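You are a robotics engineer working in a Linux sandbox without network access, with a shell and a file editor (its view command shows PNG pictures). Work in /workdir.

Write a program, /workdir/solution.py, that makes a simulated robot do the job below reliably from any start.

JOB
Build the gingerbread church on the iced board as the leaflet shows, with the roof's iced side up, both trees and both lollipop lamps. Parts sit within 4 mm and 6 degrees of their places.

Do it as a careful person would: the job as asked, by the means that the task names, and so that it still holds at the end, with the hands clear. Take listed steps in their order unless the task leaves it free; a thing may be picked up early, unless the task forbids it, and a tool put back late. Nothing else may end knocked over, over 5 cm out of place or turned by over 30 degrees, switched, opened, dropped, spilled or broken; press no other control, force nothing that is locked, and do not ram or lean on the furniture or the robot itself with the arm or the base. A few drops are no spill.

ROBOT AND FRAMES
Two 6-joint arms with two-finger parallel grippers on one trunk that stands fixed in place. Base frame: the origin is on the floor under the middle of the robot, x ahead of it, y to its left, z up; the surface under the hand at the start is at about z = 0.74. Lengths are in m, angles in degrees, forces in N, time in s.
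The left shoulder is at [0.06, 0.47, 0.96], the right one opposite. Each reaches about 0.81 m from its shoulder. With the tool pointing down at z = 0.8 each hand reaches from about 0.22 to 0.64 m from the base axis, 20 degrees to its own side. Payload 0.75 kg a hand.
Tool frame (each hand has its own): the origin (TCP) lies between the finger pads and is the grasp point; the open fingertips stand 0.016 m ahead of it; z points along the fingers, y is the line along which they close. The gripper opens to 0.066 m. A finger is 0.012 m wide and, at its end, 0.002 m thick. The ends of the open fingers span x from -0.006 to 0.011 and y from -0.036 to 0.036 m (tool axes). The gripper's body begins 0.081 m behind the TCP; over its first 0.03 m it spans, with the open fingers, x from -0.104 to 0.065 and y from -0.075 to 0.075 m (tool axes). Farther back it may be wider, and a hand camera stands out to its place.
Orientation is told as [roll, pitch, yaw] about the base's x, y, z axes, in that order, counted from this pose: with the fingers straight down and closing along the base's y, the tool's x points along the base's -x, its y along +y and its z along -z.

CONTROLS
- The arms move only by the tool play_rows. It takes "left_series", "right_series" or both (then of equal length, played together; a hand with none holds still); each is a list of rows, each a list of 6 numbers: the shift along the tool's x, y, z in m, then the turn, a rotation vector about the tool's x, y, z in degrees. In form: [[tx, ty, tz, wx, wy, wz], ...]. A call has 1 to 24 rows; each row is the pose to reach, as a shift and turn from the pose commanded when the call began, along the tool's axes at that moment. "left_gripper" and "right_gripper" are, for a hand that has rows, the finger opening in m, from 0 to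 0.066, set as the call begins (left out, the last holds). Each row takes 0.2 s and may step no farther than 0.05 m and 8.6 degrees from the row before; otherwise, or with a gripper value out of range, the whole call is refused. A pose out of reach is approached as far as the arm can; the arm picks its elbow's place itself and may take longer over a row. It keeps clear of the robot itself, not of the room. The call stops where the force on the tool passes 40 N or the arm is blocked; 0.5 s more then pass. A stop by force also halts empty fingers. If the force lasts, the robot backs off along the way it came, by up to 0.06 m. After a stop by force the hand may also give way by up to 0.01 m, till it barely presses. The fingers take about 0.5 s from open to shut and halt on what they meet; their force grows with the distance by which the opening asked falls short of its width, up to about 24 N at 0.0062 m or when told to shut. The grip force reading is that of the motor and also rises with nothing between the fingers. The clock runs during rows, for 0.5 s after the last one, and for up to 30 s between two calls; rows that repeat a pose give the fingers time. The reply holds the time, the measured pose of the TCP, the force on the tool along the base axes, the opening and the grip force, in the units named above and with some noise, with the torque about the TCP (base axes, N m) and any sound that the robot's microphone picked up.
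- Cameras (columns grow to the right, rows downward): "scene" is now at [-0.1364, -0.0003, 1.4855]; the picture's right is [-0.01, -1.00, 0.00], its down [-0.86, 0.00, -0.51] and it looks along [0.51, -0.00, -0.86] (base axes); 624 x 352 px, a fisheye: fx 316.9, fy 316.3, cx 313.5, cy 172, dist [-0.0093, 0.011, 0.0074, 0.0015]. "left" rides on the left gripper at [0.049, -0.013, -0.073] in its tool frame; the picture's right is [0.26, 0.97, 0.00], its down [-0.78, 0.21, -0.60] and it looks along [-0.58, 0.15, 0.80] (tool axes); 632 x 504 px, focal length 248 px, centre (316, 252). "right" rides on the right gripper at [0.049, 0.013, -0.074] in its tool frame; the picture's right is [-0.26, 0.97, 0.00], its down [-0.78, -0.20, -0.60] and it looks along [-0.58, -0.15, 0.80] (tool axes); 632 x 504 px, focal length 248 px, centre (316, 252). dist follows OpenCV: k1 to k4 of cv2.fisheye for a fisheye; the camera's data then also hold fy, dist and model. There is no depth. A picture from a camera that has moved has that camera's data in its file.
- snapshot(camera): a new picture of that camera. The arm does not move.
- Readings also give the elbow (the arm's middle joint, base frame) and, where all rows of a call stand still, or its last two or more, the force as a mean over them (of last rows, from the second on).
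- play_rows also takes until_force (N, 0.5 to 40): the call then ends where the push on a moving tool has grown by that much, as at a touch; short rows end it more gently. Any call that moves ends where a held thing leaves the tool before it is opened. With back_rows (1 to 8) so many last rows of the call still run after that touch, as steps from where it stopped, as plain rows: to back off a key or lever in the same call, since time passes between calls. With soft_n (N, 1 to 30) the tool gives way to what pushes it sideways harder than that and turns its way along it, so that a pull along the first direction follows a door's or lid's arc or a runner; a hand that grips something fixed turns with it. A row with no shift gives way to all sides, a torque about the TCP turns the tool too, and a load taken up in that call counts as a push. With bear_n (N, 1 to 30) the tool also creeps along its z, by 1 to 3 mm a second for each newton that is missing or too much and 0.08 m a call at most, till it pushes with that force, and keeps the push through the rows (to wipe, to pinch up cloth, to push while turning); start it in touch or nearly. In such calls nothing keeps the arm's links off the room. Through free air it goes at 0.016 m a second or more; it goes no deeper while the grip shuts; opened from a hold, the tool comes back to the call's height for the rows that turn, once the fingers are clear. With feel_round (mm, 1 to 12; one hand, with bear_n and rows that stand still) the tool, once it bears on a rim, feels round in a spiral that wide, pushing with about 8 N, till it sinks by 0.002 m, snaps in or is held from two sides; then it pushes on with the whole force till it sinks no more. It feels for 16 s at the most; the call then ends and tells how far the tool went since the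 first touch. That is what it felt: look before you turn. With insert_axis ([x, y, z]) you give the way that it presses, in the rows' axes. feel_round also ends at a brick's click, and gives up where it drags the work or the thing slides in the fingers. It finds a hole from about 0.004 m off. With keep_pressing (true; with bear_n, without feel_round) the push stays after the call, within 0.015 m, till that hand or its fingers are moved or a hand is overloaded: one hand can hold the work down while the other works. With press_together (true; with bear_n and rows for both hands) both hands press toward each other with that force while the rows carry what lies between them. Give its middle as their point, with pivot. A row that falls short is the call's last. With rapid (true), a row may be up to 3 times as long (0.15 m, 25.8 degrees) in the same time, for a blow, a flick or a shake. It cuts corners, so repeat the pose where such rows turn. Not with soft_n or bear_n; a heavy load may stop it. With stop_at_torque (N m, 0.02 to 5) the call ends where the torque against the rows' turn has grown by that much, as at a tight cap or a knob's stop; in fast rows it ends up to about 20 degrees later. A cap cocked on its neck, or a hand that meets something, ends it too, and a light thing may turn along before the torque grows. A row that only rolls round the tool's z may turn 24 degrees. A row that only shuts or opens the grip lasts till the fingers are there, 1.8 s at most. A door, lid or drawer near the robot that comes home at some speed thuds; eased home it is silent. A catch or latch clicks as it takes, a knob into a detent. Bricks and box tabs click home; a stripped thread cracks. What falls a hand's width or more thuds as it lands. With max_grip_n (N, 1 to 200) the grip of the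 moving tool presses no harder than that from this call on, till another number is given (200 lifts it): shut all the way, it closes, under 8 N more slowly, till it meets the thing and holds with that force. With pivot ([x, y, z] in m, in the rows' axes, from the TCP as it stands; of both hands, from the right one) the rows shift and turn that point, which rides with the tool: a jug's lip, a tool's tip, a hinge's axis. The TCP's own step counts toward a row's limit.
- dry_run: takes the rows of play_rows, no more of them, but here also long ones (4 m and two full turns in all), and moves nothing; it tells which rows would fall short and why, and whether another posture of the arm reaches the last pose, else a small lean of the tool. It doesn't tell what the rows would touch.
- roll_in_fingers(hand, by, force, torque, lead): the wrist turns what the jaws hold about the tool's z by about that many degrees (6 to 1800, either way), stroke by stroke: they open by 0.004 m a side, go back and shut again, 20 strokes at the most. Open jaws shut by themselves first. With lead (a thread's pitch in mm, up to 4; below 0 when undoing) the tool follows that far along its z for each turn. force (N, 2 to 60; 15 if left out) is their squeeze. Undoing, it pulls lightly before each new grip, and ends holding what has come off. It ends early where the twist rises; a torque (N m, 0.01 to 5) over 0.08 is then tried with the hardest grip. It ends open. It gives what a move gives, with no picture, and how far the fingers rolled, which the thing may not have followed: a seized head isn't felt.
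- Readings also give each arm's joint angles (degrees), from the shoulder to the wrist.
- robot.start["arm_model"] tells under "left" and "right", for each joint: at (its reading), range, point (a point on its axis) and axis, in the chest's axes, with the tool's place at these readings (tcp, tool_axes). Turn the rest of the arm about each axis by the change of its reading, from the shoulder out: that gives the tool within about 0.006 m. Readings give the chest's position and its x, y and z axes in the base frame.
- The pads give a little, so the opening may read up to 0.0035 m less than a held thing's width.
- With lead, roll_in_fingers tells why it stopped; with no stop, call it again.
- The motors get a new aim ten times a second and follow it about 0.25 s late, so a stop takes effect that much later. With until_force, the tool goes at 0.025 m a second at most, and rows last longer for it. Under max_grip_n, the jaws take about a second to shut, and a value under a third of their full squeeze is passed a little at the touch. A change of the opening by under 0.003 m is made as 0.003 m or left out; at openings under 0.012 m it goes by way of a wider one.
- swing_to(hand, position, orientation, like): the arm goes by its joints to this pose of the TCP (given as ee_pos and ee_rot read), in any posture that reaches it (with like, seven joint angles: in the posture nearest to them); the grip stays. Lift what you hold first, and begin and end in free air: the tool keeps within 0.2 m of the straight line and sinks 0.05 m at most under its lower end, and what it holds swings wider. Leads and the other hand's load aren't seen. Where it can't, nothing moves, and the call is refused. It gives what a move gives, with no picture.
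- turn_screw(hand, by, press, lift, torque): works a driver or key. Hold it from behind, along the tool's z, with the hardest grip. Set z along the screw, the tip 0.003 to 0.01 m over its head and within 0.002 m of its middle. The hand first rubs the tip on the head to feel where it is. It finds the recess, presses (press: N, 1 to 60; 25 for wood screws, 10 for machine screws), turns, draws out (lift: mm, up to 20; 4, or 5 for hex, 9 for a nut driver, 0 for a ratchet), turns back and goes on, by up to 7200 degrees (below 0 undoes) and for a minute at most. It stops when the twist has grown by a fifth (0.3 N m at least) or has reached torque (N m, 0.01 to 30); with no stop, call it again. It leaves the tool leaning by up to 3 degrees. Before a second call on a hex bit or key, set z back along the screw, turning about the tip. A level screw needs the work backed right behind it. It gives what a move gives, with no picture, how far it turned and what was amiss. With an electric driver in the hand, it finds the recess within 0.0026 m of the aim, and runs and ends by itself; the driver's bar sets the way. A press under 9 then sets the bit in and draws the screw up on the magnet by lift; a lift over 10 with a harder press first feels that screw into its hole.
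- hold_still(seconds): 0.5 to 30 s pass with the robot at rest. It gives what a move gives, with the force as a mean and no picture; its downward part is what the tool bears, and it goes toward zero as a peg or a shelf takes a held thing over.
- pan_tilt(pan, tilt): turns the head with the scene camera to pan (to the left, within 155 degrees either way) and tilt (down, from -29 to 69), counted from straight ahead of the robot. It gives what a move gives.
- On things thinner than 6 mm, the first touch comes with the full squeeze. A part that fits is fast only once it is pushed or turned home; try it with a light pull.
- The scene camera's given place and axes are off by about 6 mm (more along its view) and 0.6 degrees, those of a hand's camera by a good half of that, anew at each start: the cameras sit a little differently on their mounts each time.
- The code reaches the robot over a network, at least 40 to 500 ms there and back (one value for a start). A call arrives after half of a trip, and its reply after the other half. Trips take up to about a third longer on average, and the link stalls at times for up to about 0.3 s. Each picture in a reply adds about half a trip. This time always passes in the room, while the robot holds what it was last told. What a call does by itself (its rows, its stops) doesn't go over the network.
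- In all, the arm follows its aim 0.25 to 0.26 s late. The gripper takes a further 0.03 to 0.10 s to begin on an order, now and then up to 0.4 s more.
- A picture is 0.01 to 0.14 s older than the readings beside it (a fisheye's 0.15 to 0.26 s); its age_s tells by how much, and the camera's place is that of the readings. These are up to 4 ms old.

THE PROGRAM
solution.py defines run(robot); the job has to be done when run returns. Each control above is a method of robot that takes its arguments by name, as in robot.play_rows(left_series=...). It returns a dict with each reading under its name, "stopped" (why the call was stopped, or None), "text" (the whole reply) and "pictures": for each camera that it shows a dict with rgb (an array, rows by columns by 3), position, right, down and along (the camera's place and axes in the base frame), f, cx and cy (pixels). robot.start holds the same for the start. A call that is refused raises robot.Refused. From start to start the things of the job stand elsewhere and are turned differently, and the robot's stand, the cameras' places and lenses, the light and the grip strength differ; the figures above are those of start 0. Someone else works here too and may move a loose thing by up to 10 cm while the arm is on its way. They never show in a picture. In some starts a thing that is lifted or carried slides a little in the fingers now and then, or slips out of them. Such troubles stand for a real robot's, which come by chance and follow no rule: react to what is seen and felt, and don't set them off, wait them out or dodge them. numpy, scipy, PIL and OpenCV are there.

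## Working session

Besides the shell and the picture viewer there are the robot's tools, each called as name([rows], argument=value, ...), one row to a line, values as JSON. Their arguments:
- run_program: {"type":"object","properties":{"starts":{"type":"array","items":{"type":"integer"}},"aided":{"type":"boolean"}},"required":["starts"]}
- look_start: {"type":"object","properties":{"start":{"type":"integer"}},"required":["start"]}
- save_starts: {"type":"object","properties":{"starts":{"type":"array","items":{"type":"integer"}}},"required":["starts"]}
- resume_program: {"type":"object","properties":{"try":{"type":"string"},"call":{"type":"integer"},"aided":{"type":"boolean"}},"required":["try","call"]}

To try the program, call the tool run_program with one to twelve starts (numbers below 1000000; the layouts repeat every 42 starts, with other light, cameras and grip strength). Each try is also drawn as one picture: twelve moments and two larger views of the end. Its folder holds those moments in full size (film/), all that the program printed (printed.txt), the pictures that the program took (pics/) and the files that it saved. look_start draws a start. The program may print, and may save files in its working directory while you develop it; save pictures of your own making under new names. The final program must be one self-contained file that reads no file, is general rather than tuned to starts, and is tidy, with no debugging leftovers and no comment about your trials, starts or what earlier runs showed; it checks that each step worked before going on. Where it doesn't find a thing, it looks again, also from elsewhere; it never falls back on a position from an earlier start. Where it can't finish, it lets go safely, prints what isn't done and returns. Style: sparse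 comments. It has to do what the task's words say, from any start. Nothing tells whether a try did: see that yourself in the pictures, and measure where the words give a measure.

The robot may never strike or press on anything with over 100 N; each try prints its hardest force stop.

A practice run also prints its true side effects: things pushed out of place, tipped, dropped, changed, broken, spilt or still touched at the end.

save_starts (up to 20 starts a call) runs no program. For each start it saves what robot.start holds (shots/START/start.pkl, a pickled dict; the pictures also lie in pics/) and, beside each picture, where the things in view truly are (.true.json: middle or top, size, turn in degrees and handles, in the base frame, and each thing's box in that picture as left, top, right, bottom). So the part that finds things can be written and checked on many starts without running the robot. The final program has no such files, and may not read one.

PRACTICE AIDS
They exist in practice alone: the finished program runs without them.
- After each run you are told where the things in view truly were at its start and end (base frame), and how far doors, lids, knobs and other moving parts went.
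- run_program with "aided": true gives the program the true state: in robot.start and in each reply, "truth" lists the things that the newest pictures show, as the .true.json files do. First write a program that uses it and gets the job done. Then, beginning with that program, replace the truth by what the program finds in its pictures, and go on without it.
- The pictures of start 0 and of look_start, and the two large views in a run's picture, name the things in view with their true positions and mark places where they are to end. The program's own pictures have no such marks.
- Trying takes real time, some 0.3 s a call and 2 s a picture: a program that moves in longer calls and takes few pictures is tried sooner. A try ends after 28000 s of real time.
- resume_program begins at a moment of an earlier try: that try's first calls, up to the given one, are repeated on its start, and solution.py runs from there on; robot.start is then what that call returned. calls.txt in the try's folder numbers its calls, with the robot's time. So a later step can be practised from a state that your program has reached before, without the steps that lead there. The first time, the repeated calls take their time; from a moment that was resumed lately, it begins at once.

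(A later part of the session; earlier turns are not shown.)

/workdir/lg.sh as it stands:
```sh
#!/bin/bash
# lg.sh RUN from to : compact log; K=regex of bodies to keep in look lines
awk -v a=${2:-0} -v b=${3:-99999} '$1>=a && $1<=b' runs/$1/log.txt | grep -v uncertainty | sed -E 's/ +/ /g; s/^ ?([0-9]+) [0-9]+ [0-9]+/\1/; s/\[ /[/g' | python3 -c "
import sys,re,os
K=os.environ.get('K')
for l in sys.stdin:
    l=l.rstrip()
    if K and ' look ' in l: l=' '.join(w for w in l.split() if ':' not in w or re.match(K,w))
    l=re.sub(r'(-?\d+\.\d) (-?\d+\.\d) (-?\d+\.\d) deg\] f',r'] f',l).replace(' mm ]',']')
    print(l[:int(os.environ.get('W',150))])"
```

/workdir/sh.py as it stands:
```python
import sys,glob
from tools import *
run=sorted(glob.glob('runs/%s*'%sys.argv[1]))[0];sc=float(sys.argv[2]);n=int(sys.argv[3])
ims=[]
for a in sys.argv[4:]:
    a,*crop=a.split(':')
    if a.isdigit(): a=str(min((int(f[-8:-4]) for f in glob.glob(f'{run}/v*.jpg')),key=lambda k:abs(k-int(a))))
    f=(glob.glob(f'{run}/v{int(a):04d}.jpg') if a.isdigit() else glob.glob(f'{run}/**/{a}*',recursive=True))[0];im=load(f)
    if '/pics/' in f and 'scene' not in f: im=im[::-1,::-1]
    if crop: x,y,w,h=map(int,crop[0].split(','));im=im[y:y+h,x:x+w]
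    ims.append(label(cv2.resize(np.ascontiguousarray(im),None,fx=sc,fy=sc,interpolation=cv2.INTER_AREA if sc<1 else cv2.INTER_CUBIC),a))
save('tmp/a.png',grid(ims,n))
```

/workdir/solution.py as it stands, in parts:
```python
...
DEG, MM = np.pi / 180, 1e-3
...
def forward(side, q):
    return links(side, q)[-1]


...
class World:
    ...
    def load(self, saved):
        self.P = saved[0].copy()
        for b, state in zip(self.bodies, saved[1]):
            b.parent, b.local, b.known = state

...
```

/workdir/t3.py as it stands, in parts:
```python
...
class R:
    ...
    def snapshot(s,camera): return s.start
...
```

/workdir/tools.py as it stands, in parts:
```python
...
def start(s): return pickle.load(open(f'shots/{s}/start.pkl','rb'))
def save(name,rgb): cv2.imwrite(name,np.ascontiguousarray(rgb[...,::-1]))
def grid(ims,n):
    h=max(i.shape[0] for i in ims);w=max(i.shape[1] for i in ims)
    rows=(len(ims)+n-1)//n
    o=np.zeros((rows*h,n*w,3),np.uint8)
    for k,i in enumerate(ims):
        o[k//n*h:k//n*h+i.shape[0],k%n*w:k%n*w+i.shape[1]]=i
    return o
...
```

```bash
cd /workdir && grep -c REJECTED runs/0[345]*/log.txt | grep -v ':0'; grep -n -E 'FAILED|=====|!!|placed|lose' runs/051_start70/log.txt | cut -c1-170 | head -40
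```

```text
runs/032_start11/log.txt:3
runs/039_start14/log.txt:3
runs/050_start56/log.txt:1
runs/050_start70/log.txt:1
runs/051_start52/log.txt:5
36:  46   128  177 !! play_rows stopped in row 5 (left hand): the held thing left the tool; the commanded pose is now the measured one None ['stopped in row 5 (left hand)
38:  47   129  177 FAILED in grip the left arm stopped: stopped in row 5 (left hand): the held thing left the tool; the commanded pose is now the measured one
42:  51   146  196 lose lollipop 
67:  73   208  238 ===== 0 gable
101: 107   287  315 placed 0 gable [ -0.0  -0.3  -0.7 mm  -0.0   0.1   0.1 deg] true-est [ 5.4 -0.3 -0. ] tilt 0 yaw 3.0
103: 109   299  319 ===== 1 gable
159: 166   446  437 placed 1 gable [  0.3   0.8  -0.4 mm  -0.1   0.2  -0.1 deg] true-est [6.8 1.1 0.2] tilt 0 yaw -177.0
161: 170   466  444 ===== 2 nave wall
207: 215   565  516 placed 2 nave wall [ -0.6   1.3  -0.2 mm   0.0  -0.3   0.2 deg] true-est [6.9 1.2 0.1] tilt 0 yaw -87.0
209: 218   581  522 ===== 3 nave wall
277: 285   740  673 placed 3 nave wall [ -0.8   0.3  -0.5 mm  -0.0   0.1   0.1 deg] true-est [7.  1.1 0.1] tilt 0 yaw 93.0
279: 289   758  680 ===== 4 lower tower wall
309: 318   822  735 placed 4 lower tower wall [  0.6   0.6  -0.4 mm  -0.2  -0.1   0.2 deg] true-est [ 6.9  1.5 -0.2] tilt 0 yaw 3.0
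311: 321   837  741 ===== 5 lower tower wall
354: 368   969  868 placed 5 lower tower wall [ -0.0  -0.0   0.0 mm   0.0   0.0  -0.0 deg] true-est [  8.1 -34.2 -11.4] tilt 37 yaw 3.0
364: 385  1054  982 ===== 6 upper tower wall
390: 421  1182 1095 FAILED in measure_held things do not look as expected around the held upper tower wall
391: 421  1182 1095 FAILED in carry things do not look as expected around the held upper tower wall
396: 430  1223 1140 lose lower tower wall 
401: 436  1241 1165 lose lower tower wall 
403: 436  1241 1165 ===== 4 lower tower wall
435: 499  1507 1491 FAILED in search the lower tower wall was not found
437: 500  1516 1495 ===== 4 lower tower wall
456: 552  1734 1708 FAILED in search the lower tower wall was not found
458: 553  1743 1713 ===== 4 lower tower wall
477: 600  1926 1888 FAILED in search the lower tower wall was not found
479: 603  1941 1901 lose upper tower wall 
```

```bash
cd /workdir && K='lotowa|bo' W=200 ./lg.sh 051_start70 318 436; sed -n 350,372p runs/051_start70/calls.txt | cut -c1-200
```

```text
318 look r bo0:57/75 lotowa10:79/165
318 placed 4 lower tower wall [0.6 0.6 -0.4 mm -0.2 -0.1 0.2 deg] true-est [6.9 1.5 -0.2] tilt 0 yaw 3.0
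321 checkpoint 321
321 ===== 5 lower tower wall
321 plan r [-24. 0. 85.] dir [0.87 -0. -0.5 ] > l [0. 0. 113.] dir [-0.26 0. -0.97] release [0.0 0.0 0.0 mm 0.0 -0.0 -180.0 deg]
324 look r lotowa11:70/271
325 grip r 22 -> 22.1 0.1 N
326 line r off [-0.6 1.7 -1.1] f [-4.3 -2.7 2.7]
327 line r off [-1.1 1.4 -0.3] f [-4.8 -2.7 2.7]
328 grip r 0 -> 4.6 18.2 N
328 take lower tower wall [-0.8 -0.0 -0.2 mm -0.0 -0.3 0.0 deg] (9.9s)
329 line r off [-0.4 -0.5 -2.9] f [0. -1.2 -5.5]
329 plan r [-25. 0. 84.] dir [0.86 -0. -0.51] > l [0. 0. 113.] dir [-0.26 -0. -0.97] release [0.0 0.0 0.0 mm 0.0 0.0 -180.0 deg]
333 look l bo0:66/105 lotowa11:68/299
333 measure_held lower tower wall in hand [-26.0 0.3 83.9 mm -155.3 0.3 -90.0 deg] true-est [6.4 0.2 -1.1] tilt 37 yaw 56.0 (9.1s)
335 look l bo0:63/216 lotowa11:70/272
336 grip l 22 -> 22.4 0.0 N
337 line l off [-0.2 0.6 2.2] f [0. 0.5 1.5]
338 line l off [0.6 0.3 2.6] f [-0.6 -1. 2. ]
339 grip l 0 -> 2.7 23.3 N
339 take lower tower wall [1.8 -0.0 -0.4 mm -0.0 0.0 -0.0 deg] (11.0s)
341 grip r 22 -> 21.9 0.1 N
342 line r off [-0.1 1.6 -0.4] f [1.4 4. -2.8]
344 plan l [2. 0. 113.] dir [-0.26 -0. -0.97] release [0.0 0.0 0.0 mm -0.0 -0.0 0.0 deg]
347 look l bo0:59/197 lotowa10:72/296 lotowa11:73/215
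350 look r bo0:52/195 lotowa10:67/358 lotowa11:60/213
353 look r bo0:56/231 lotowa10:70/269 lotowa11:69/274
353 measure_held lower tower wall in hand [3.2 -0.1 112.8 mm -178.0 2.6 23.7 deg] true-est [6.8 1.1 -0. ] tilt 0 yaw 3.0 (39.1s)
354 line l off [0.3 -0.2 0.7] f [0.8 -0.7 2. ] part [0.0 0.1 11.6 mm -0.2 0.0 0.1 deg]
355 look r bo0:57/232 lotowa10:70/271 lotowa11:71/278
356 line l off [-0.3 -0.4 -0.0] f [-1.4 0.7 0.3] part [0.2 -0.6 10.9 mm -0.2 0.0 -0.0 deg]
357 sink part [0.9 0.4 5.1 mm -0.1 0.0 0.0 deg] step 6.5 f [0.3 0. 1.3]
358 sink part [0.6 -0.2 3.7 mm -0.2 0.0 0.0 deg] step 1.5 f [-1.1 1.2 1.7]
359 sink part [1.0 0.4 2.3 mm -0.1 0.0 0.0 deg] step 1.5 f [-0.6 -0.2 1.7]
360 sink part [1.4 0.8 1.8 mm -0.0 -0.1 0.1 deg] step 1.5 f [0.9 0. 2. ]
361 sink part [1.3 0.8 0.5 mm -0.0 -0.1 -0.1 deg] step 1.5 f [0.5 -0.5 2.8]
362 sink part [1.3 0.8 0.5 mm -0.0 -0.1 -0.1 deg] step 1.0 f [1.9 -1.5 6. ]
362 peck lower tower wall 8 CAUGHT (12.1s)
363 look r bo0:54/211 lotowa10:68/277 lotowa11:70/264
365 grip l 15 -> 14.6 0.0 N
366 line l off [1.0 -0.3 2.7] f [-0.6 -0.5 -3. ]
367 look r bo0:45/211 lotowa10:18/280 lotowa11:11/344
368 look l bo0:40/231 lotowa10:27/272 lotowa11:29/168 (8.4s)
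368 placed 5 lower tower wall [-0.0 -0.0 0.0 mm 0.0 0.0 -0.0 deg] true-est [8.1 -34.2 -11.4] tilt 37 yaw 3.0
373 look l bo0:68/97 lotowa10:43/118 lotowa11:34/339 (20.5s)
376 look l bo0:24/149 lotowa10:15/345 lotowa11:9/381 (12.7s)
379 look l bo0:73/215 lotowa10:25/204 lotowa11:47/302 (13.0s)
379 confirm lower tower wall True true-est [8.4 -33.7 -11.1] tilt 37 yaw 3.0 (66.5s)
381 look l bo0:74/192 lotowa10:39/209 lotowa11:22/354 (14.7s)
383 look l bo0:64/250 lotowa10:41/261 lotowa11:22/288 (6.3s)
385 look l bo0:53/356 lotowa10:21/308 lotowa11:18/93 (4.3s)
385 confirm lower tower wall True true-est [6. 5. -11.1] tilt 37 yaw 3.0 (39.6s)
385 checkpoint 385
385 ===== 6 upper tower wall
385 plan r [-24. -0. 85.] dir [0.87 0. -0.5 ] > l [-2. -0. 121.] dir [-0.26 0. -0.97] release [0.0 0.0 0.0 mm -0.0 -0.0 -180.0 deg] (4.3s)
389 look r
390 grip r 22 -> 21.6 0.0 N
391 line r off [-0.9 0.8 -0.5] f [-3.9 -1.5 2.9]
392 line r off [-0.5 1.3 -0.9] f [-4.2 -1.2 2.4]
393 grip r 0 -> 4.6 22.7 N
393 take upper tower wall [-0.3 0.0 1.3 mm 0.0 -0.1 -0.0 deg] (10.4s)
394 line r off [0.4 1.9 -1.7] f [1.3 1.7 -3.4]
394 plan r [-23. -0. 84.] dir [0.87 0. -0.5 ] > l [-2. -0. 121.] dir [-0.26 0. -0.97] release [0.0 0.0 0.0 mm 0.0 -0.0 180.0 deg]
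397 look l bo0:65/124
397 measure_held upper tower wall in hand [-25.5 0.1 82.6 mm -155.4 0.3 -90.1 deg] true-est [7. -0.5 -0.5] tilt 24 yaw 36.0 (7.2s)
400 look l lotowa10:23/132 lotowa11:9/165
401 grip l 22 -> 22.1 0.2 N
402 line l off [0.6 0.9 1.9] f [1. -0.7 2.8]
403 line l off [0.8 0.6 1.3] f [0.6 -0.7 2.7]
404 grip l 0 -> 3.0 22.7 N
404 take upper tower wall [-1.7 -0.0 -1.4 mm -0.0 -0.1 0.0 deg] (12.0s)
406 grip r 22 -> 22.1 0.1 N
407 line r off [2.3 0.5 -0.1] f [0.6 6.6 -2.3]
409 plan l [0. -0. 122.] dir [-0.26 0. -0.97] release [0.0 0.0 0.0 mm 0.0 -0.0 180.0 deg]
411 look l bo0:54/305 lotowa10:14/50 lotowa11:7/11 (5.5s)
414 look r bo0:46/377 lotowa10:19/67 lotowa11:5/208 (5.4s)
417 look r bo0:51/90 lotowa10:14/391 lotowa11:7/260 (6.0s)
421 look r bo0:47/170 lotowa10:16/372 lotowa11:12/237 (8.8s)
421 FAILED in measure_held things do not look as expected around the held upper tower wall
421 FAILED in carry things do not look as expected around the held upper tower wall
426 look r bo0:61/56 lotowa10:9/320 lotowa11:7/301 (4.3s)
428 look r bo0:48/139 lotowa10:15/393 lotowa11:8/343 (5.5s)
430 look r bo0:30/131 lotowa10:17/307 lotowa11:10/366 (5.1s)
430 confirm lower tower wall False true-est [8.4 -33.6 -11.1] tilt 37 yaw 3.0 (34.7s)
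430 lose lower tower wall
432 look r bo0:35/113 lotowa10:18/353
434 look r bo0:32/136 lotowa10:20/270
436 look r bo0:31/176 lotowa10:24/196 (5.5s)
436 confirm lower tower wall False true-est [6. 5.5 -11. ] tilt 37 yaw 3.0 (25.0s)
436 lose lower tower wall
436 checkpoint 436
436 ===== 4 lower tower wall
350 927.6 s snapshot
351 940.2 s play_rows
352 945.0 s play_rows
353 945.3 s snapshot
354 949.2 s play_rows
355 949.5 s snapshot
356 953.4 s play_rows
357 955.6 s play_rows
358 956.8 s play_rows
359 958.0 s play_rows
360 959.2 s play_rows
361 960.4 s play_rows
362 961.6 s play_rows
363 961.9 s snapshot
364 963.9 s play_rows
365 965.6 s play_rows
366 968.6 s play_rows
367 968.9 s snapshot
368 971.5 s snapshot
369 981.5 s play_rows
370 983.5 s play_rows
371 989.1 s play_rows
372 993.8 s play_rows
```

```bash
cd /workdir && grep -n -i -B1 -A16 'def board' src/b_shapes.py | head -60; python3 sh.py 051_start70 0.62 2 355:250,200,1000,800 363:250,200,1000,800 367:250,200,1000,800 373:150,100,1000,800
```

```text
19-
20:def board_shape():
21-    s = Shape()
22-    s.solids += BOARD_SLAB.solids
23-    channels = [(shift(u, AXIS_V) @ turn('z', 90), np.arange(-4, 5) * 7.08, 66.7) for u in GABLE_U]
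24-    channels += [(shift(TOWER_U + u, AXIS_V) @ turn('z', 90), np.arange(-1.5, 2) * 6.9, 37.75) for u in (-20, 20)]
25-    channels += [(shift(u, FRONT_V), (-18.3, -10.7, 10.7, 18.3), 29.7) for u in TREE_U]
26-    for (at, beads, stop), e in itertools.product(channels, (1, -1)):
27-        s.bead((3.1, 5.15, 6), WHITE, at @ shift(e * stop, 0, 1.9))
28-        for x in beads:
29-            s.bead((4.67, 3.14, 6.1), WHITE, at @ shift(x, e * 6.6, 1.7))
30-    for u in LAMP_U:
31-        s.lathe([(9, 0), (9, 12.7), (4, 12.7)], WHITE, shift(u, FRONT_V))
32-    return s.done()
33-
34-
35-def tray_shape(x0, x1, y0, y1, racks, holders, cradles=()):
36-    s = Shape().box((x1 - x0, y1 - y0, 8), WOOD, shift((x0 + x1) / 2, (y0 + y1) / 2, -8))
```

View /workdir/tmp/a.png

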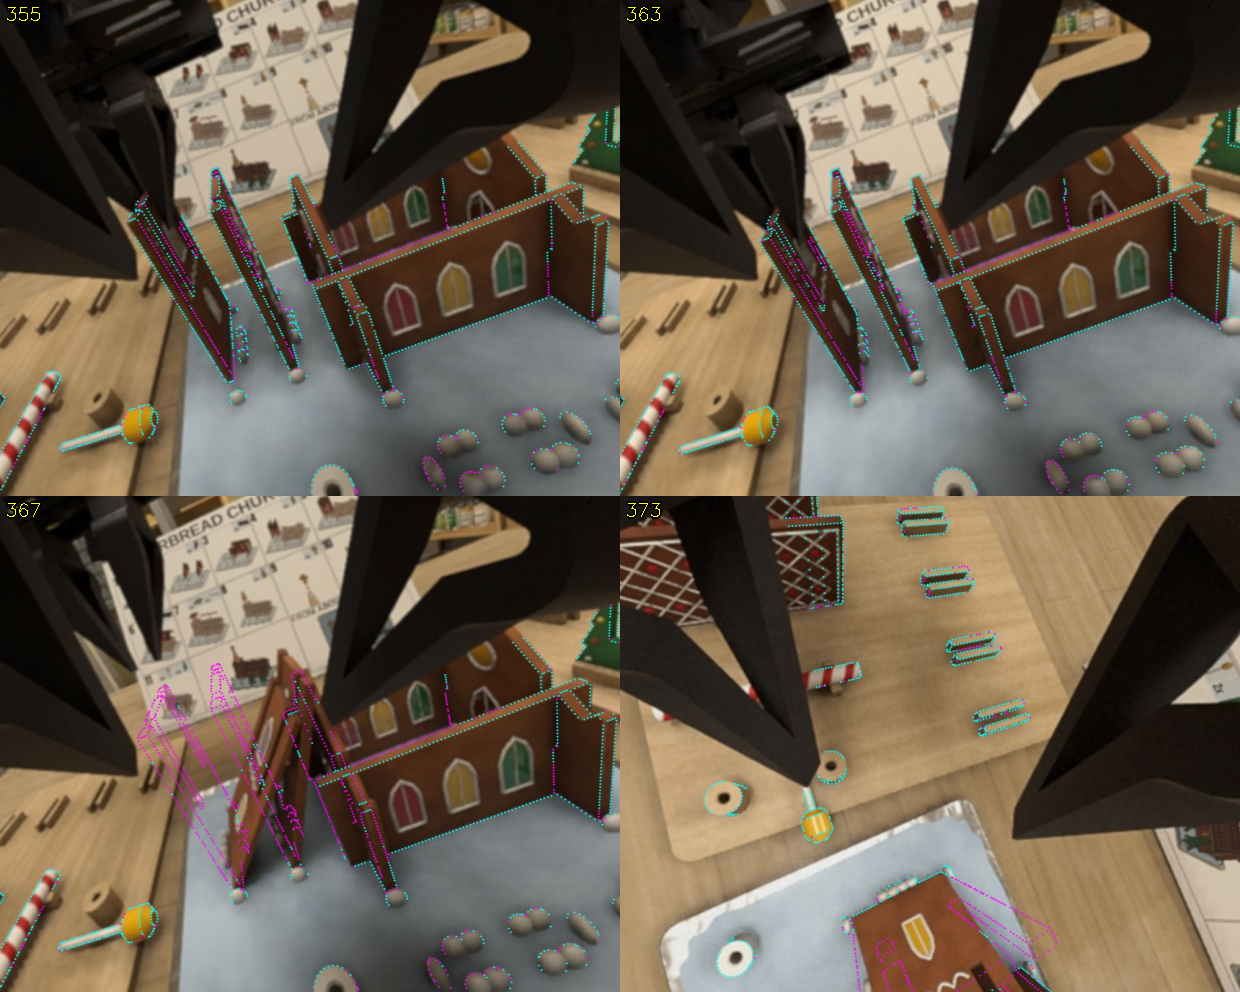

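```bash
cd /workdir && grep -h -E 'placed [45] ' runs/0[2345]*/log.txt | wc -l; grep -E 'placed [45] ' runs/0[2345]*/log.txt | grep -v 'tilt 0 ' | cut -c1-190; grep -n -E '^ *36[3-7] ' runs/051_start70/log.txt | cut -c1-220; python3 - <<'EOF'
import pickle,numpy as np
from dev import *
M=pickle.load(open('runs/051_start70/moves.pkl','rb'))
for m in M:
    if 354<=m[0]<=366:
        n,side,q0,path,cmd,q1,held=m
        A,Bb=forward(side,q0),forward(side,q1)
        print(n,side,A[:3,3]*1e3,Bb[:3,3]*1e3,(cmd-q1)/DEG,Bb[:3,1])
EOF
cat > tmp/peek.py <<'EOF'
def run(robot):
    for k in range(2):
        r=robot.snapshot(camera='right')
        print(r['left_ee_pos'],r['left_ee_rot'],r['left_opening'],[(t['name'],t['centre'],t['tilt']) for t in r['truth'] if 'tower' in t['name']])
        robot.hold_still(seconds=1)
EOF
cp tmp/peek.py solution.py
```

```text
83
runs/020_start3/log.txt: 169   393  230 placed 4 lower tower wall [ -0.1   1.0  -0.5 mm   0.2   0.1   0.2 deg] true-est [3.54 2.74 0.39]
runs/021_start3/log.txt: 243   542  110 placed 5 lower tower wall [ -0.0  -0.0   0.0 mm  -0.0   0.0   0.0 deg] true-est [  2.74 -36.05  -0.01]
runs/026_start0/log.txt: 193   461   93 placed 4 lower tower wall [  0.5  -1.1  -0.8 mm  -0.2   0.2   0.7 deg] true-est [-3.91 -4.15  0.21]
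runs/026_start0/log.txt: 232   558  143 placed 5 lower tower wall [  1.5  -0.1  -0.7 mm   0.7  -0.4  -0.1 deg] true-est [-4.04 -3.66  0.15]
runs/051_start70/log.txt: 368   969  868 placed 5 lower tower wall [ -0.0  -0.0   0.0 mm   0.0   0.0  -0.0 deg] true-est [  8.1 -34.2 -11.4] tilt 37 yaw 3.0
349: 363   962  853 look r bo0:54/211 nawa3:73/51 nawa4:76/239 ga5:72/173 ga6:76/160 ropa7:73/205 caca9:64/85 lotowa10:68/277 lotowa11:70/264 lotrha14:79/46 lo21:77/107 
350: 365   966  855 grip l 15 -> 14.6 0.0 N 
351: 366   969  857 line l off [  1.0  -0.3   2.7 mm  -0.2   0.1   0.2 deg] f [-0.6 -0.5 -3. ]  
352: 367   969  860 look r bo0:45/211 nawa3:30/55 nawa4:67/239 ga5:43/173 ga6:76/161 ropa7:73/211 caca9:64/83 lotowa10:18/280 lotowa11:11/344 lotrha14:79/45 lo21:75/110 
354 left [380.2 129.  885.6] [385.2 127.8 877.6] [ 0.27 -0.75  0.44  0.12 -0.59  0.14] [-0.03 -1.    0.05]
356 left [385.2 127.8 877.6] [384.5 127.5 876.7] [-0.04 -0.81  0.38 -0.14 -0.56  0.08] [-0.04 -1.    0.05]
364 left [385.6 126.7 866.3] [385.2 127.1 868.4] [-0.05 -1.31  0.03 -0.1  -0.75 -0.11] [-0.04 -1.    0.05]
366 left [386.6 125.9 868.3] [399.3 126.3 914.5] [ 0.2  -2.18 -0.03  0.25 -0.53 -0.2 ] [-0.04 -1.    0.06]
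```

resume_program(try="051_start70", call=365, aided=true)

```text
start 70: the program crashed; ended at 966 s after 1 calls; force stops 0; side effects: none; picture: runs/056_start70/film.png
truly, at the start (base frame, m): iced cake board middle [0.489, 0.032, 0.751], turned -88.0 degrees; gingerbread gable middle [0.51, 0.43, 0.804], turned 0.0 degrees; nave wall middle [0.51, 0.296, 0.781], turned 0.0 degrees; roof panel middle [0.34, 0.43, 0.785], turned 0.0 degrees; tower wall middle [0.534, -0.166, 0.81], turned 2.0 degrees; tower wall middle [0.54, -0.299, 0.81], turned 2.0 degrees; cookie tree half middle [0.419, -0.17, 0.779], turned 2.0 degrees; cookie tree half middle [0.425, -0.304, 0.785], turned 2.0 degrees; lollipop middle [0.298, 0.191, 0.751], turned 145.0 degrees; gingerbread gable middle [0.51, 0.364, 0.804], turned 0.0 degrees; nave wall middle [0.51, 0.23, 0.781], turned 0.0 degrees; roof panel middle [0.34, 0.364, 0.785], turned 0.0 degrees; tower wall middle [0.537, -0.232, 0.81], turned 2.0 degrees; tower wall middle [0.543, -0.365, 0.81], turned 2.0 degrees; cookie tree half middle [0.422, -0.236, 0.779], turned 2.0 degrees; cookie tree half middle [0.428, -0.37, 0.785], turned 2.0 degrees
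truly, at the end (base frame, m): iced cake board middle [0.358, 0.034, 0.751], turned -87.0 degrees; gingerbread gable middle [0.393, -0.064, 0.806], turned -177.0 degrees; nave wall middle [0.35, -0.011, 0.783], turned 93.0 degrees; roof panel middle [0.34, 0.43, 0.785], turned 0.0 degrees; tower wall middle [0.389, 0.091, 0.816], turned 1.0 degrees; tower wall middle [0.54, -0.299, 0.81], turned 2.0 degrees; cookie tree half middle [0.419, -0.17, 0.779], turned 2.0 degrees; lollipop middle [0.389, 0.537, 0.749], turned 90.0 degrees; gingerbread gable middle [0.387, 0.046, 0.806], turned 3.0 degrees; nave wall middle [0.431, -0.007, 0.783], turned -87.0 degrees; roof panel middle [0.34, 0.364, 0.785], turned 0.0 degrees; tower wall middle [0.383, 0.129, 0.812], turned 1.0 degrees; tower wall middle [0.543, -0.365, 0.81], turned 2.0 degrees; lollipop middle [0.345, 0.22, 0.757], turned 0.0 degrees; peppermint stick middle [0.34, 0.295, 0.762], turned 0.0 degrees; tower cap middle [0.305, -0.19, 0.758], turned -88.0 degrees
Traceback (most recent call last):
  File "solution.py", line 4, in run
    print(r['left_ee_pos'],r['left_ee_rot'],r['left_opening'],[(t['name'],t['centre'],t['tilt']) for t in r['truth'] if 'tower' in t['name']])
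          ~^^^^^^^^^^^^^^^
KeyError: 'left_ee_pos'
```

```bash
cd /workdir && cat > tmp/peek.py <<'EOF'
def run(robot):
    def show(r): print([(t['centre'],t['tilt'],t['yaw']) for t in r['truth'] if 'tower wall' in t['name'] and t['centre'][1]>0])
    print(robot.start.get('left_ee_pos'),robot.start.get('left_opening'))
    for k in range(3):
        show(robot.snapshot(camera='right'))
        r=robot.hold_still(seconds=0.5);print(r['left_ee_pos'],r['left_ee_rot'],r['left_opening'])
EOF
cp tmp/peek.py solution.py
```

```text
(no output)
```

resume_program(try="051_start70", call=365, aided=true)

```text
start 70: the program ran to its end; ended at 971 s after 6 calls; force stops 0; side effects: none; picture: runs/057_start70/film.png
truly, at the start (base frame, m): iced cake board middle [0.489, 0.032, 0.751], turned -88.0 degrees; gingerbread gable middle [0.51, 0.43, 0.804], turned 0.0 degrees; nave wall middle [0.51, 0.296, 0.781], turned 0.0 degrees; roof panel middle [0.34, 0.43, 0.785], turned 0.0 degrees; tower wall middle [0.534, -0.166, 0.81], turned 2.0 degrees; tower wall middle [0.54, -0.299, 0.81], turned 2.0 degrees; cookie tree half middle [0.419, -0.17, 0.779], turned 2.0 degrees; cookie tree half middle [0.425, -0.304, 0.785], turned 2.0 degrees; lollipop middle [0.298, 0.191, 0.751], turned 145.0 degrees; gingerbread gable middle [0.51, 0.364, 0.804], turned 0.0 degrees; nave wall middle [0.51, 0.23, 0.781], turned 0.0 degrees; roof panel middle [0.34, 0.364, 0.785], turned 0.0 degrees; tower wall middle [0.537, -0.232, 0.81], turned 2.0 degrees; tower wall middle [0.543, -0.365, 0.81], turned 2.0 degrees; cookie tree half middle [0.422, -0.236, 0.779], turned 2.0 degrees; cookie tree half middle [0.428, -0.37, 0.785], turned 2.0 degrees
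truly, at the end (base frame, m): iced cake board middle [0.358, 0.034, 0.751], turned -87.0 degrees; gingerbread gable middle [0.393, -0.064, 0.806], turned -177.0 degrees; nave wall middle [0.35, -0.011, 0.783], turned 93.0 degrees; roof panel middle [0.34, 0.43, 0.785], turned 0.0 degrees; tower wall middle [0.389, 0.091, 0.816], turned 1.0 degrees; tower wall middle [0.54, -0.299, 0.81], turned 2.0 degrees; cookie tree half middle [0.419, -0.17, 0.779], turned 2.0 degrees; lollipop middle [0.389, 0.537, 0.749], turned 90.0 degrees; gingerbread gable middle [0.387, 0.046, 0.806], turned 3.0 degrees; nave wall middle [0.431, -0.007, 0.783], turned -87.0 degrees; roof panel middle [0.34, 0.364, 0.785], turned 0.0 degrees; tower wall middle [0.383, 0.129, 0.812], turned 1.0 degrees; tower wall middle [0.543, -0.365, 0.81], turned 2.0 degrees; lollipop middle [0.345, 0.22, 0.757], turned 0.0 degrees; peppermint stick middle [0.34, 0.295, 0.762], turned 0.0 degrees; tower cap middle [0.305, -0.19, 0.758], turned -88.0 degrees
[0.3859, 0.1259, 0.8721] 0.0146
[([0.389, 0.091, 0.816], 7, 1.0), ([0.383, 0.129, 0.812], 0, 1.0)]
[0.3861, 0.1258, 0.872] [3.8, -15.3, 176.7] 0.0146
[([0.389, 0.091, 0.816], 7, 1.0), ([0.383, 0.129, 0.812], 0, 1.0)]
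[0.3862, 0.1257, 0.872] [3.8, -15.3, 176.7] 0.0146
[([0.389, 0.091, 0.816], 7, 1.0), ([0.383, 0.129, 0.812], 0, 1.0)]
[0.3864, 0.1257, 0.8719] [3.9, -15.2, 176.7] 0.0146
```

```bash
cd /workdir && ls runs/057_start70/pics | tail -8; python3 - <<'EOF'
from tools import *
import glob
f=sorted(glob.glob('runs/057_start70/pics/*right.png'))[-1]
a=load(f)[::-1,::-1][100:400,125:425]
b=cv2.resize(load('runs/051_start70/v0363.jpg'),None,fx=.5,fy=.5,interpolation=cv2.INTER_AREA)[100:400,125:425]
save('tmp/a.png',grid([cv2.resize(np.ascontiguousarray(x),None,fx=2.2,fy=2.2,interpolation=cv2.INTER_CUBIC) for x in (b,a)],2))
EOF
```

```text
421_right.json
421_right.png
423_right.json
423_right.png
425_right.json
425_right.png
```

View /workdir/tmp/a.png

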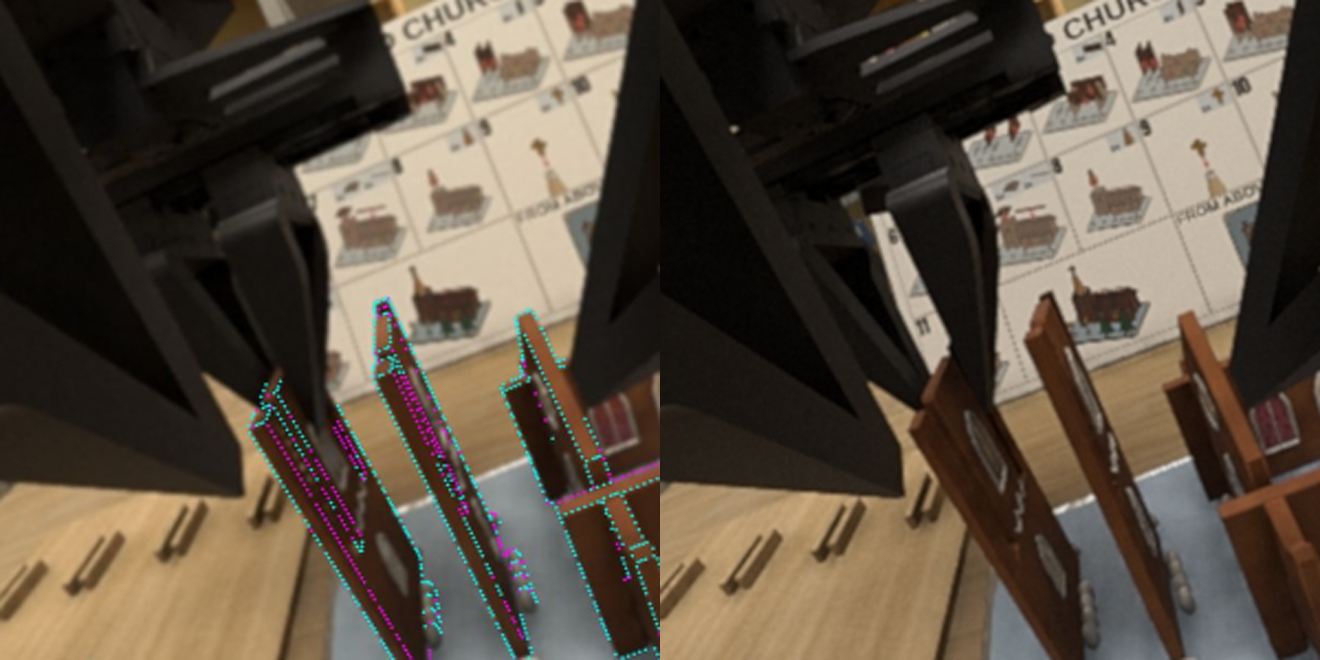

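```bash
cd /workdir; cat tmp/lol2.py; cat fake2.py; cat mk.py; grep -n -A22 '^def edge_grasps' src/i_plan.py; grep -n -i 'lollipop' src/b_shapes.py; grep -n 'LAMP_U\|FRONT_V' src/b_shapes.py | head -3
```

```text
import sys;sys.path.insert(0,'/workdir')
from fake2 import *
def full(st):
    for h,g in zip(*np.nonzero(np.isfinite(st.costs))): st.check(h,g)
    return st.costs
G,widths,costs=grasps('lollipop');k=widths>6;G,widths,costs=G[k],widths[k],costs[k]
for run in sys.argv[1:]:
    B=dry(run,18);out=[]
    places=[]
    for goal in B.goals[18:]:
        S=symmetries('lollipop');target=B.board.pose@goal.target();rel=np.array([R@t for R,_ in goal.releases for t in S])
        places.append(full(Stage(B.hands,target@rel,2*costs,G,widths,[opened('lollipop',w,ROOM_TO_LET_GO) for w in widths],goal.hover,B.obstacles(B.parts[-2:]))))
    for p in B.parts[-2:]:
        c=full(B.picking(p,G,widths,0.7*costs,40))
        out.append('pick %d best %.1f single %s'%(np.isfinite(c).sum(),c.min(),['%.1f'%(c+pl).min() for pl in places]))
    p=B.parts[-1];row=[]
    for a in range(0,360,45):
        p.local=rest('lollipop',turn('z',a)@turn('y',83),B.trays[0].pose[:2,3]+[-.1,.1],.748);p.local[:2,3]-=p.middle[:2]-(B.trays[0].pose[:2,3]+[-.08,.11])
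        c=full(B.picking(p,G,widths,0.7*costs,40));row.append('%.0f'%max((c+pl).min() for pl in places))
    print(run,' | '.join(out),'| free',*row,flush=True)
"""fake.py from a real run's first checkpoint. Usage: fake2.py FIRST_GOAL RUN_startS ... (goals before FIRST are teleported)"""
from fake import *
def dry(run,first=0):
    f=sorted(glob.glob(f'runs/{run}/state*.pkl'))[0];st=pickle.load(open(f,'rb'))
    B=Dry(int(run.split('start')[1])%42);W=B.world
    for h in B.hands: B.anchor(h,B.home(h))
    for b,(parent,local,known) in zip(W.bodies,st['bodies']):
        if b in B.things: b.parent,b.local,b.known=None if parent is None else W.bodies[parent],local,known
    B.leaflet_anchor=st['own']['leaflet_anchor'];B.surveyed=True
    for p in B.parts[-4:]:
        if p.known and p.kind=='lollipop' and abs(p.pose[2,2])<.5:
            O=Obstacles([(B.trays[0].shape,B.trays[0].pose),(TABLE_TOP,EYE)]);T=p.pose
            for _ in range(2):
                a,b=[apply(T,np.array([0,0,z*MM])) for z in (2,58)];ends=[]
                for c,r in ((a,2.05),(b,8.9)):
                    on=B.trays[0].shape.distance(apply(inv(B.trays[0].pose),np.r_[c[:2],B.trays[0].pose[2,3]-2*MM][None]))[0]<0
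                    ends.append(np.r_[c[:2],(B.trays[0].pose[2,3] if on else TABLE)+r*MM])
                z=unit(ends[1]-ends[0]);x=unit(np.cross([0,0,1],z));T=pose(np.c_[x,np.cross(z,x),z],ends[0]-2*MM*z)
            while O.clearance(p.shape.skin,T,3)<-.3+O.clearance(p.shape.skin,shift(z=0)@T,3)*0-p.shape.skin[:,3].max()/MM: T=shift(z=.5)@T
            p.local=T
    for g in B.goals[:first]:
        p=next(p for p in B.parts if p.kind==g.kind and p.parent is not B.board);W.attach(p,B.board,B.board.pose@g.at,spread(.1,.1));g.part=p;p.known=True
    return B
if __name__=='__main__':
    first=int(sys.argv[1])
    for run in sys.argv[2:]:
        t=time.time();B=dry(run,first)
        info=' '.join('%s'%(apply(inv(B.trays[0].pose),p.middle)*1000).round() if p.known else 'UNKNOWN '+p.kind for p in B.parts[-4:] if p.kind=='lollipop' or not p.known)
        try:
            for g in B.goals[first:]: B.tidy_up();B.install(g)
        except Failed as e: B.notes.append('FAILED '+str(e))
        print(run,B.n,info,' '.join(B.notes),'%.0fs'%(time.time()-t),flush=True)
"""mk.py [stop=N] [state=runs/X/stateNNNN.pkl] [skip=1,2] [extra=file]: builds solution.py with the debug layer."""
import glob,sys,base64,zlib
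o=dict(a.split('=') for a in sys.argv[1:]);t=''
if 'stop' in o: t+='STOP_AFTER = %s\n'%o['stop']
if 'skip' in o: t+='SKIP = (%s,)\n'%o['skip']
if 'state' in o: t+='STATE = %r\n'%base64.b64encode(zlib.compress(open(o['state'],'rb').read())).decode()
src=''.join(open(f).read() for f in sorted(glob.glob('/workdir/src/*.py')))+'\n\n'+open('/workdir/dbg.py').read().replace('#OPTIONS\n',t)
if 'extra' in o: src+='\n\n'+open(o['extra']).read()
open('/workdir/solution.py','w').write(src);compile(src,'solution.py','exec')
36:def edge_grasps(kind):
37-    for (x, z, width), angle, side in itertools.product(EDGES.get(kind, ()), range(0, 360, 15), (90, -90)):
38-        for reach in (5, 13.8) if kind == 'cross' else (13.8,) if 45 <= angle % 180 <= 135 else ():
39-            G = shift(x, 0, z) @ turn('x', angle) @ DOWN @ turn('z', side) @ shift(-3, 0, -reach)
40-            yield G, width, (0.6 + reach / 15 if kind == 'cross' else 4) + abs(angle % 180 - 90) / 100
41-
42-
43-def round_grasps(kind):
44-    for (height, width, cost), tilt, reach in itertools.product(BARRELS[kind], range(-135, 136, 15), (1, 6, 10, 12.5)):
45-        yield shift(z=height) @ turn('y', tilt) @ DOWN @ shift(-3, 0, -reach), width, cost + (reach / 11) ** 3 / 2 + abs(tilt) / 150
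46-
47-
48-def cap_grasps():
49-    for tilt, offset, reach in itertools.product(range(-75, 76, 15), (-20, -10, 0, 10, 20), (8, 12)):
50-        yield shift(offset, 0, 2.5) @ turn('y', tilt) @ DOWN @ shift(-3, 0, -reach), 58, abs(offset) / 25 + abs(tilt) / 100
51-    for spin, tilt, side in itertools.product((0, 45), (-20, 0, 20), SPINS[::12]):
52-        yield turn('z', spin) @ shift(0, 23.3, 9) @ turn('y', tilt) @ DOWN @ side @ shift(-3, 0, -12.5), 6, 2
53-
54-
55-@functools.cache
56-def grasps(kind):
57-    """Tool poses in the part's frame, the widths held, and costs."""
58-    shape = SHAPES[kind]
83:    'lollipop': Shape().lathe([(0, 0), (2.05, 0), (2.05, 48)], WHITE)
15:TREE_U, LAMP_U, FRONT_V = (21.1, 99.1), (-108.9, -50.9), -66.7
25:    channels += [(shift(u, FRONT_V), (-18.3, -10.7, 10.7, 18.3), 29.7) for u in TREE_U]
30:    for u in LAMP_U:
```

```bash
cd /workdir && grep -h -E '(placed|final) 1[89] ' runs/051*/log.txt runs/04[0-9]*/log.txt | cut -c17-150 | head -24; sed -n 83,86p src/b_shapes.py; K='lo2' W=170 ./lg.sh 051_start45 0 9999 | tail -32 | head -26
```

```text
placed 18 lollipop [  0.1   0.4  -0.3 mm   1.7   2.5   0.5 deg] true-est -
placed 19 lollipop [ -0.0  -0.0  -0.3 mm   2.9   7.8   0.4 deg] true-est [ 4.1  3.  -0.4] tilt 10 yaw 19.0
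final 18 lollipop [  0.6   0.4  -0.2 mm   2.1   2.3   2.0 deg] miss 0.55
final 19 lollipop [ -0.2  -0.0  -0.2 mm   0.1  -0.0  -0.0 deg] miss 0.09
placed 18 lollipop [ -0.0   0.2  -0.4 mm   0.5   0.9   0.4 deg] true-est -
placed 19 lollipop [  7.5  -5.0  13.7 mm  -2.1   4.7  -0.2 deg] true-est -
placed 19 lollipop [  0.1   0.1  -0.0 mm   2.6  -7.5   0.3 deg] true-est [ 1.2 -2.  -1.1] tilt 9 yaw -102.0
final 18 lollipop [ -0.0   0.1  -0.8 mm   0.1  -0.3   1.4 deg] miss 0.21
final 19 lollipop [ -0.5   0.0  -0.2 mm  -1.4  -1.8   1.4 deg] miss 0.46
placed 18 lollipop [ -0.0  -0.0   0.0 mm  -1.9   3.3   0.4 deg] true-est -
placed 19 lollipop [  0.4  -0.4  -0.2 mm  -5.8  -6.8   0.7 deg] true-est [ 5.5 -1.5  0.1] tilt 9 yaw -42.0
final 19 lollipop [  0.8  -0.0  -0.7 mm  -0.1  -0.1   2.7 deg] miss 0.24
placed 18 lollipop [ -0.0   0.0   0.0 mm   0.0   0.0   0.0 deg] true-est [ 1.9  2.8 -1.1] tilt 9 yaw -133.0
placed 18 lollipop [  0.9   0.5  -0.2 mm  10.7  -8.7  -1.0 deg] true-est -
placed 18 lollipop [ -0.3  -0.4  -0.1 mm   3.0  13.0   0.4 deg] true-est -
placed 18 lollipop [  1.7  -1.8 -11.7 mm   2.7   3.8   0.7 deg] true-est -
    'lollipop': Shape().lathe([(0, 0), (2.05, 0), (2.05, 48)], WHITE)
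                       .lathe([(0, 48), (4.9, 48), (8.9, 52), (8.9, 64), (4, 69), (0, 69)], YELLOW, step=1.5).done(),
    'board': board_shape(),
    'left tray': tray_shape(-247, 79.6, -30, 230, [(0, y, 11.3) for y in RACK_PITCH] + [(-170, y, 11.3) for y in (134, 200)],
959 straighten lollipop [0.0 -0.5 -0.5 mm -0.2 -0.2 0.0 deg] (82.0s)
964 look l lo21:72/92 lo22:76/21
964 confirm lollipop True true-est [4.5 2.2 -0.3] tilt 0 yaw 19.0 (4.5s)
966 look l lo21:68/74 lo22:66/85
966 confirm lollipop True true-est - (6.9s)
969 look r lo21:59/38 lo22:61/66
969 confirm upper tree half True true-est [4.7 1.9 0.4] tilt 0 yaw 1.0 (8.8s)
969 inspect done (20.5s)
970 final 0 gable [0.0 -0.0 -0.2 mm -0.2 -0.2 0.6 deg] miss 0.11
970 final 1 gable [0.1 0.0 -0.4 mm -0.1 0.2 0.3 deg] miss 0.12
970 final 2 nave wall [-0.2 0.1 -0.3 mm 0.2 0.0 0.0 deg] miss 0.10
970 final 3 nave wall [0.3 0.3 -0.3 mm 0.2 -0.1 -0.3 deg] miss 0.10
970 final 4 lower tower wall [-0.4 -0.7 -0.4 mm 0.0 -0.1 -0.1 deg] miss 0.24
970 final 5 lower tower wall [-0.0 -1.4 -0.3 mm -0.1 -0.2 -1.0 deg] miss 0.32
970 final 6 upper tower wall [1.1 0.7 -0.5 mm 0.1 0.0 -0.9 deg] miss 0.33
970 final 7 upper tower wall [0.8 0.3 -0.3 mm 0.1 0.0 1.3 deg] miss 0.23
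970 final 8 roof panel [1.8 0.5 0.7 mm -0.1 0.0 0.1 deg] miss 0.50
970 final 9 roof panel [0.2 0.5 0.6 mm -0.1 -0.0 0.2 deg] miss 0.20
970 final 10 cap [-0.2 -0.8 -0.1 mm -0.2 0.1 -0.5 deg] miss 0.21
970 final 11 candy cane [0.1 -0.3 -0.2 mm -0.1 -0.1 -0.1 deg] miss 0.09
970 final 12 spire [-1.0 -0.9 0.5 mm 0.0 -0.1 -0.0 deg] miss 0.37
970 final 13 cross [-0.7 -1.3 0.5 mm 0.1 0.1 0.1 deg] miss 0.39
970 final 14 lower tree half [-0.1 -0.4 -0.4 mm 0.0 0.1 0.0 deg] miss 0.14
970 final 15 lower tree half [0.7 -0.4 -0.5 mm 0.2 -0.2 -0.3 deg] miss 0.23
970 final 16 upper tree half [-0.5 0.4 -0.7 mm 0.6 -0.1 -0.3 deg] miss 0.23
970 final 17 upper tree half [0.2 0.1 -0.6 mm -0.2 -0.1 0.5 deg] miss 0.17grep: runs/04[0-9]*/log.txt: No such file or directory
```

```bash
cd /workdir && for r in 032_start11 039_start14 050_start70; do echo == $r; K='bo|tr' W=130 ./lg.sh $r 0 50 | grep -v -E 'anchor|hunt' | head -19; done
```

```text
== 032_start11
10 look l (4.4s)
12 look l
14 look l
16 look l bo0:65/520
18 look l bo0:62/687
20 look l bo0:63/470
23 look r (5.0s)
25 look r (4.1s)
27 look r
29 look REJECTED 0.29
31 look REJECTED 0.29
33 look REJECTED 0.18
34 survey
36 look l bo0:68/228
36 FAILED in close_on the board is not where it was
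36 FAILED in draw_board_near the board is not where it was
39 look r bo0:61/665
41 look r bo0:57/470
41 confirm board True true-est [-17.5 16.2 -0.6] tilt 0 yaw -90.0 (6.5s)
== 039_start14
10 look l (7.0s)
12 look l
14 look l
16 look l bo0:61/463
18 look l bo0:61/478
20 look l bo0:59/603
23 look r (7.4s)
25 look REJECTED 0.43
27 look r
29 look REJECTED 0.30
31 look REJECTED 0.42
33 look r bo0:63/570
37 look l bo0:68/435
39 look l bo0:64/516
41 look l bo0:68/175
43 look l
45 look l bo0:54/190
48 look l
== 050_start70
10 look l (12.8s)
12 look l (5.6s)
14 look l (4.6s)
16 look l bo0:70/519 (6.4s)
18 look l bo0:65/662
20 look l bo0:68/600
23 look r (7.0s)
25 look r
27 look r (4.9s)
29 look REJECTED 0.20
31 look r bo0:53/690
33 look r bo0:52/746
34 survey
36 look l bo0:70/53
38 look l bo0:77/15
38 confirm lollipop True true-est [2.6 -2.5 -0.7] tilt 74 yaw 145.0 (8.5s)
41 look l bo0:72/34
42 grip l 20 -> 20.5 0.1 N
43 line l off [-0.5 0.9 -1.9] f [-1. 0.3 1.6]
```

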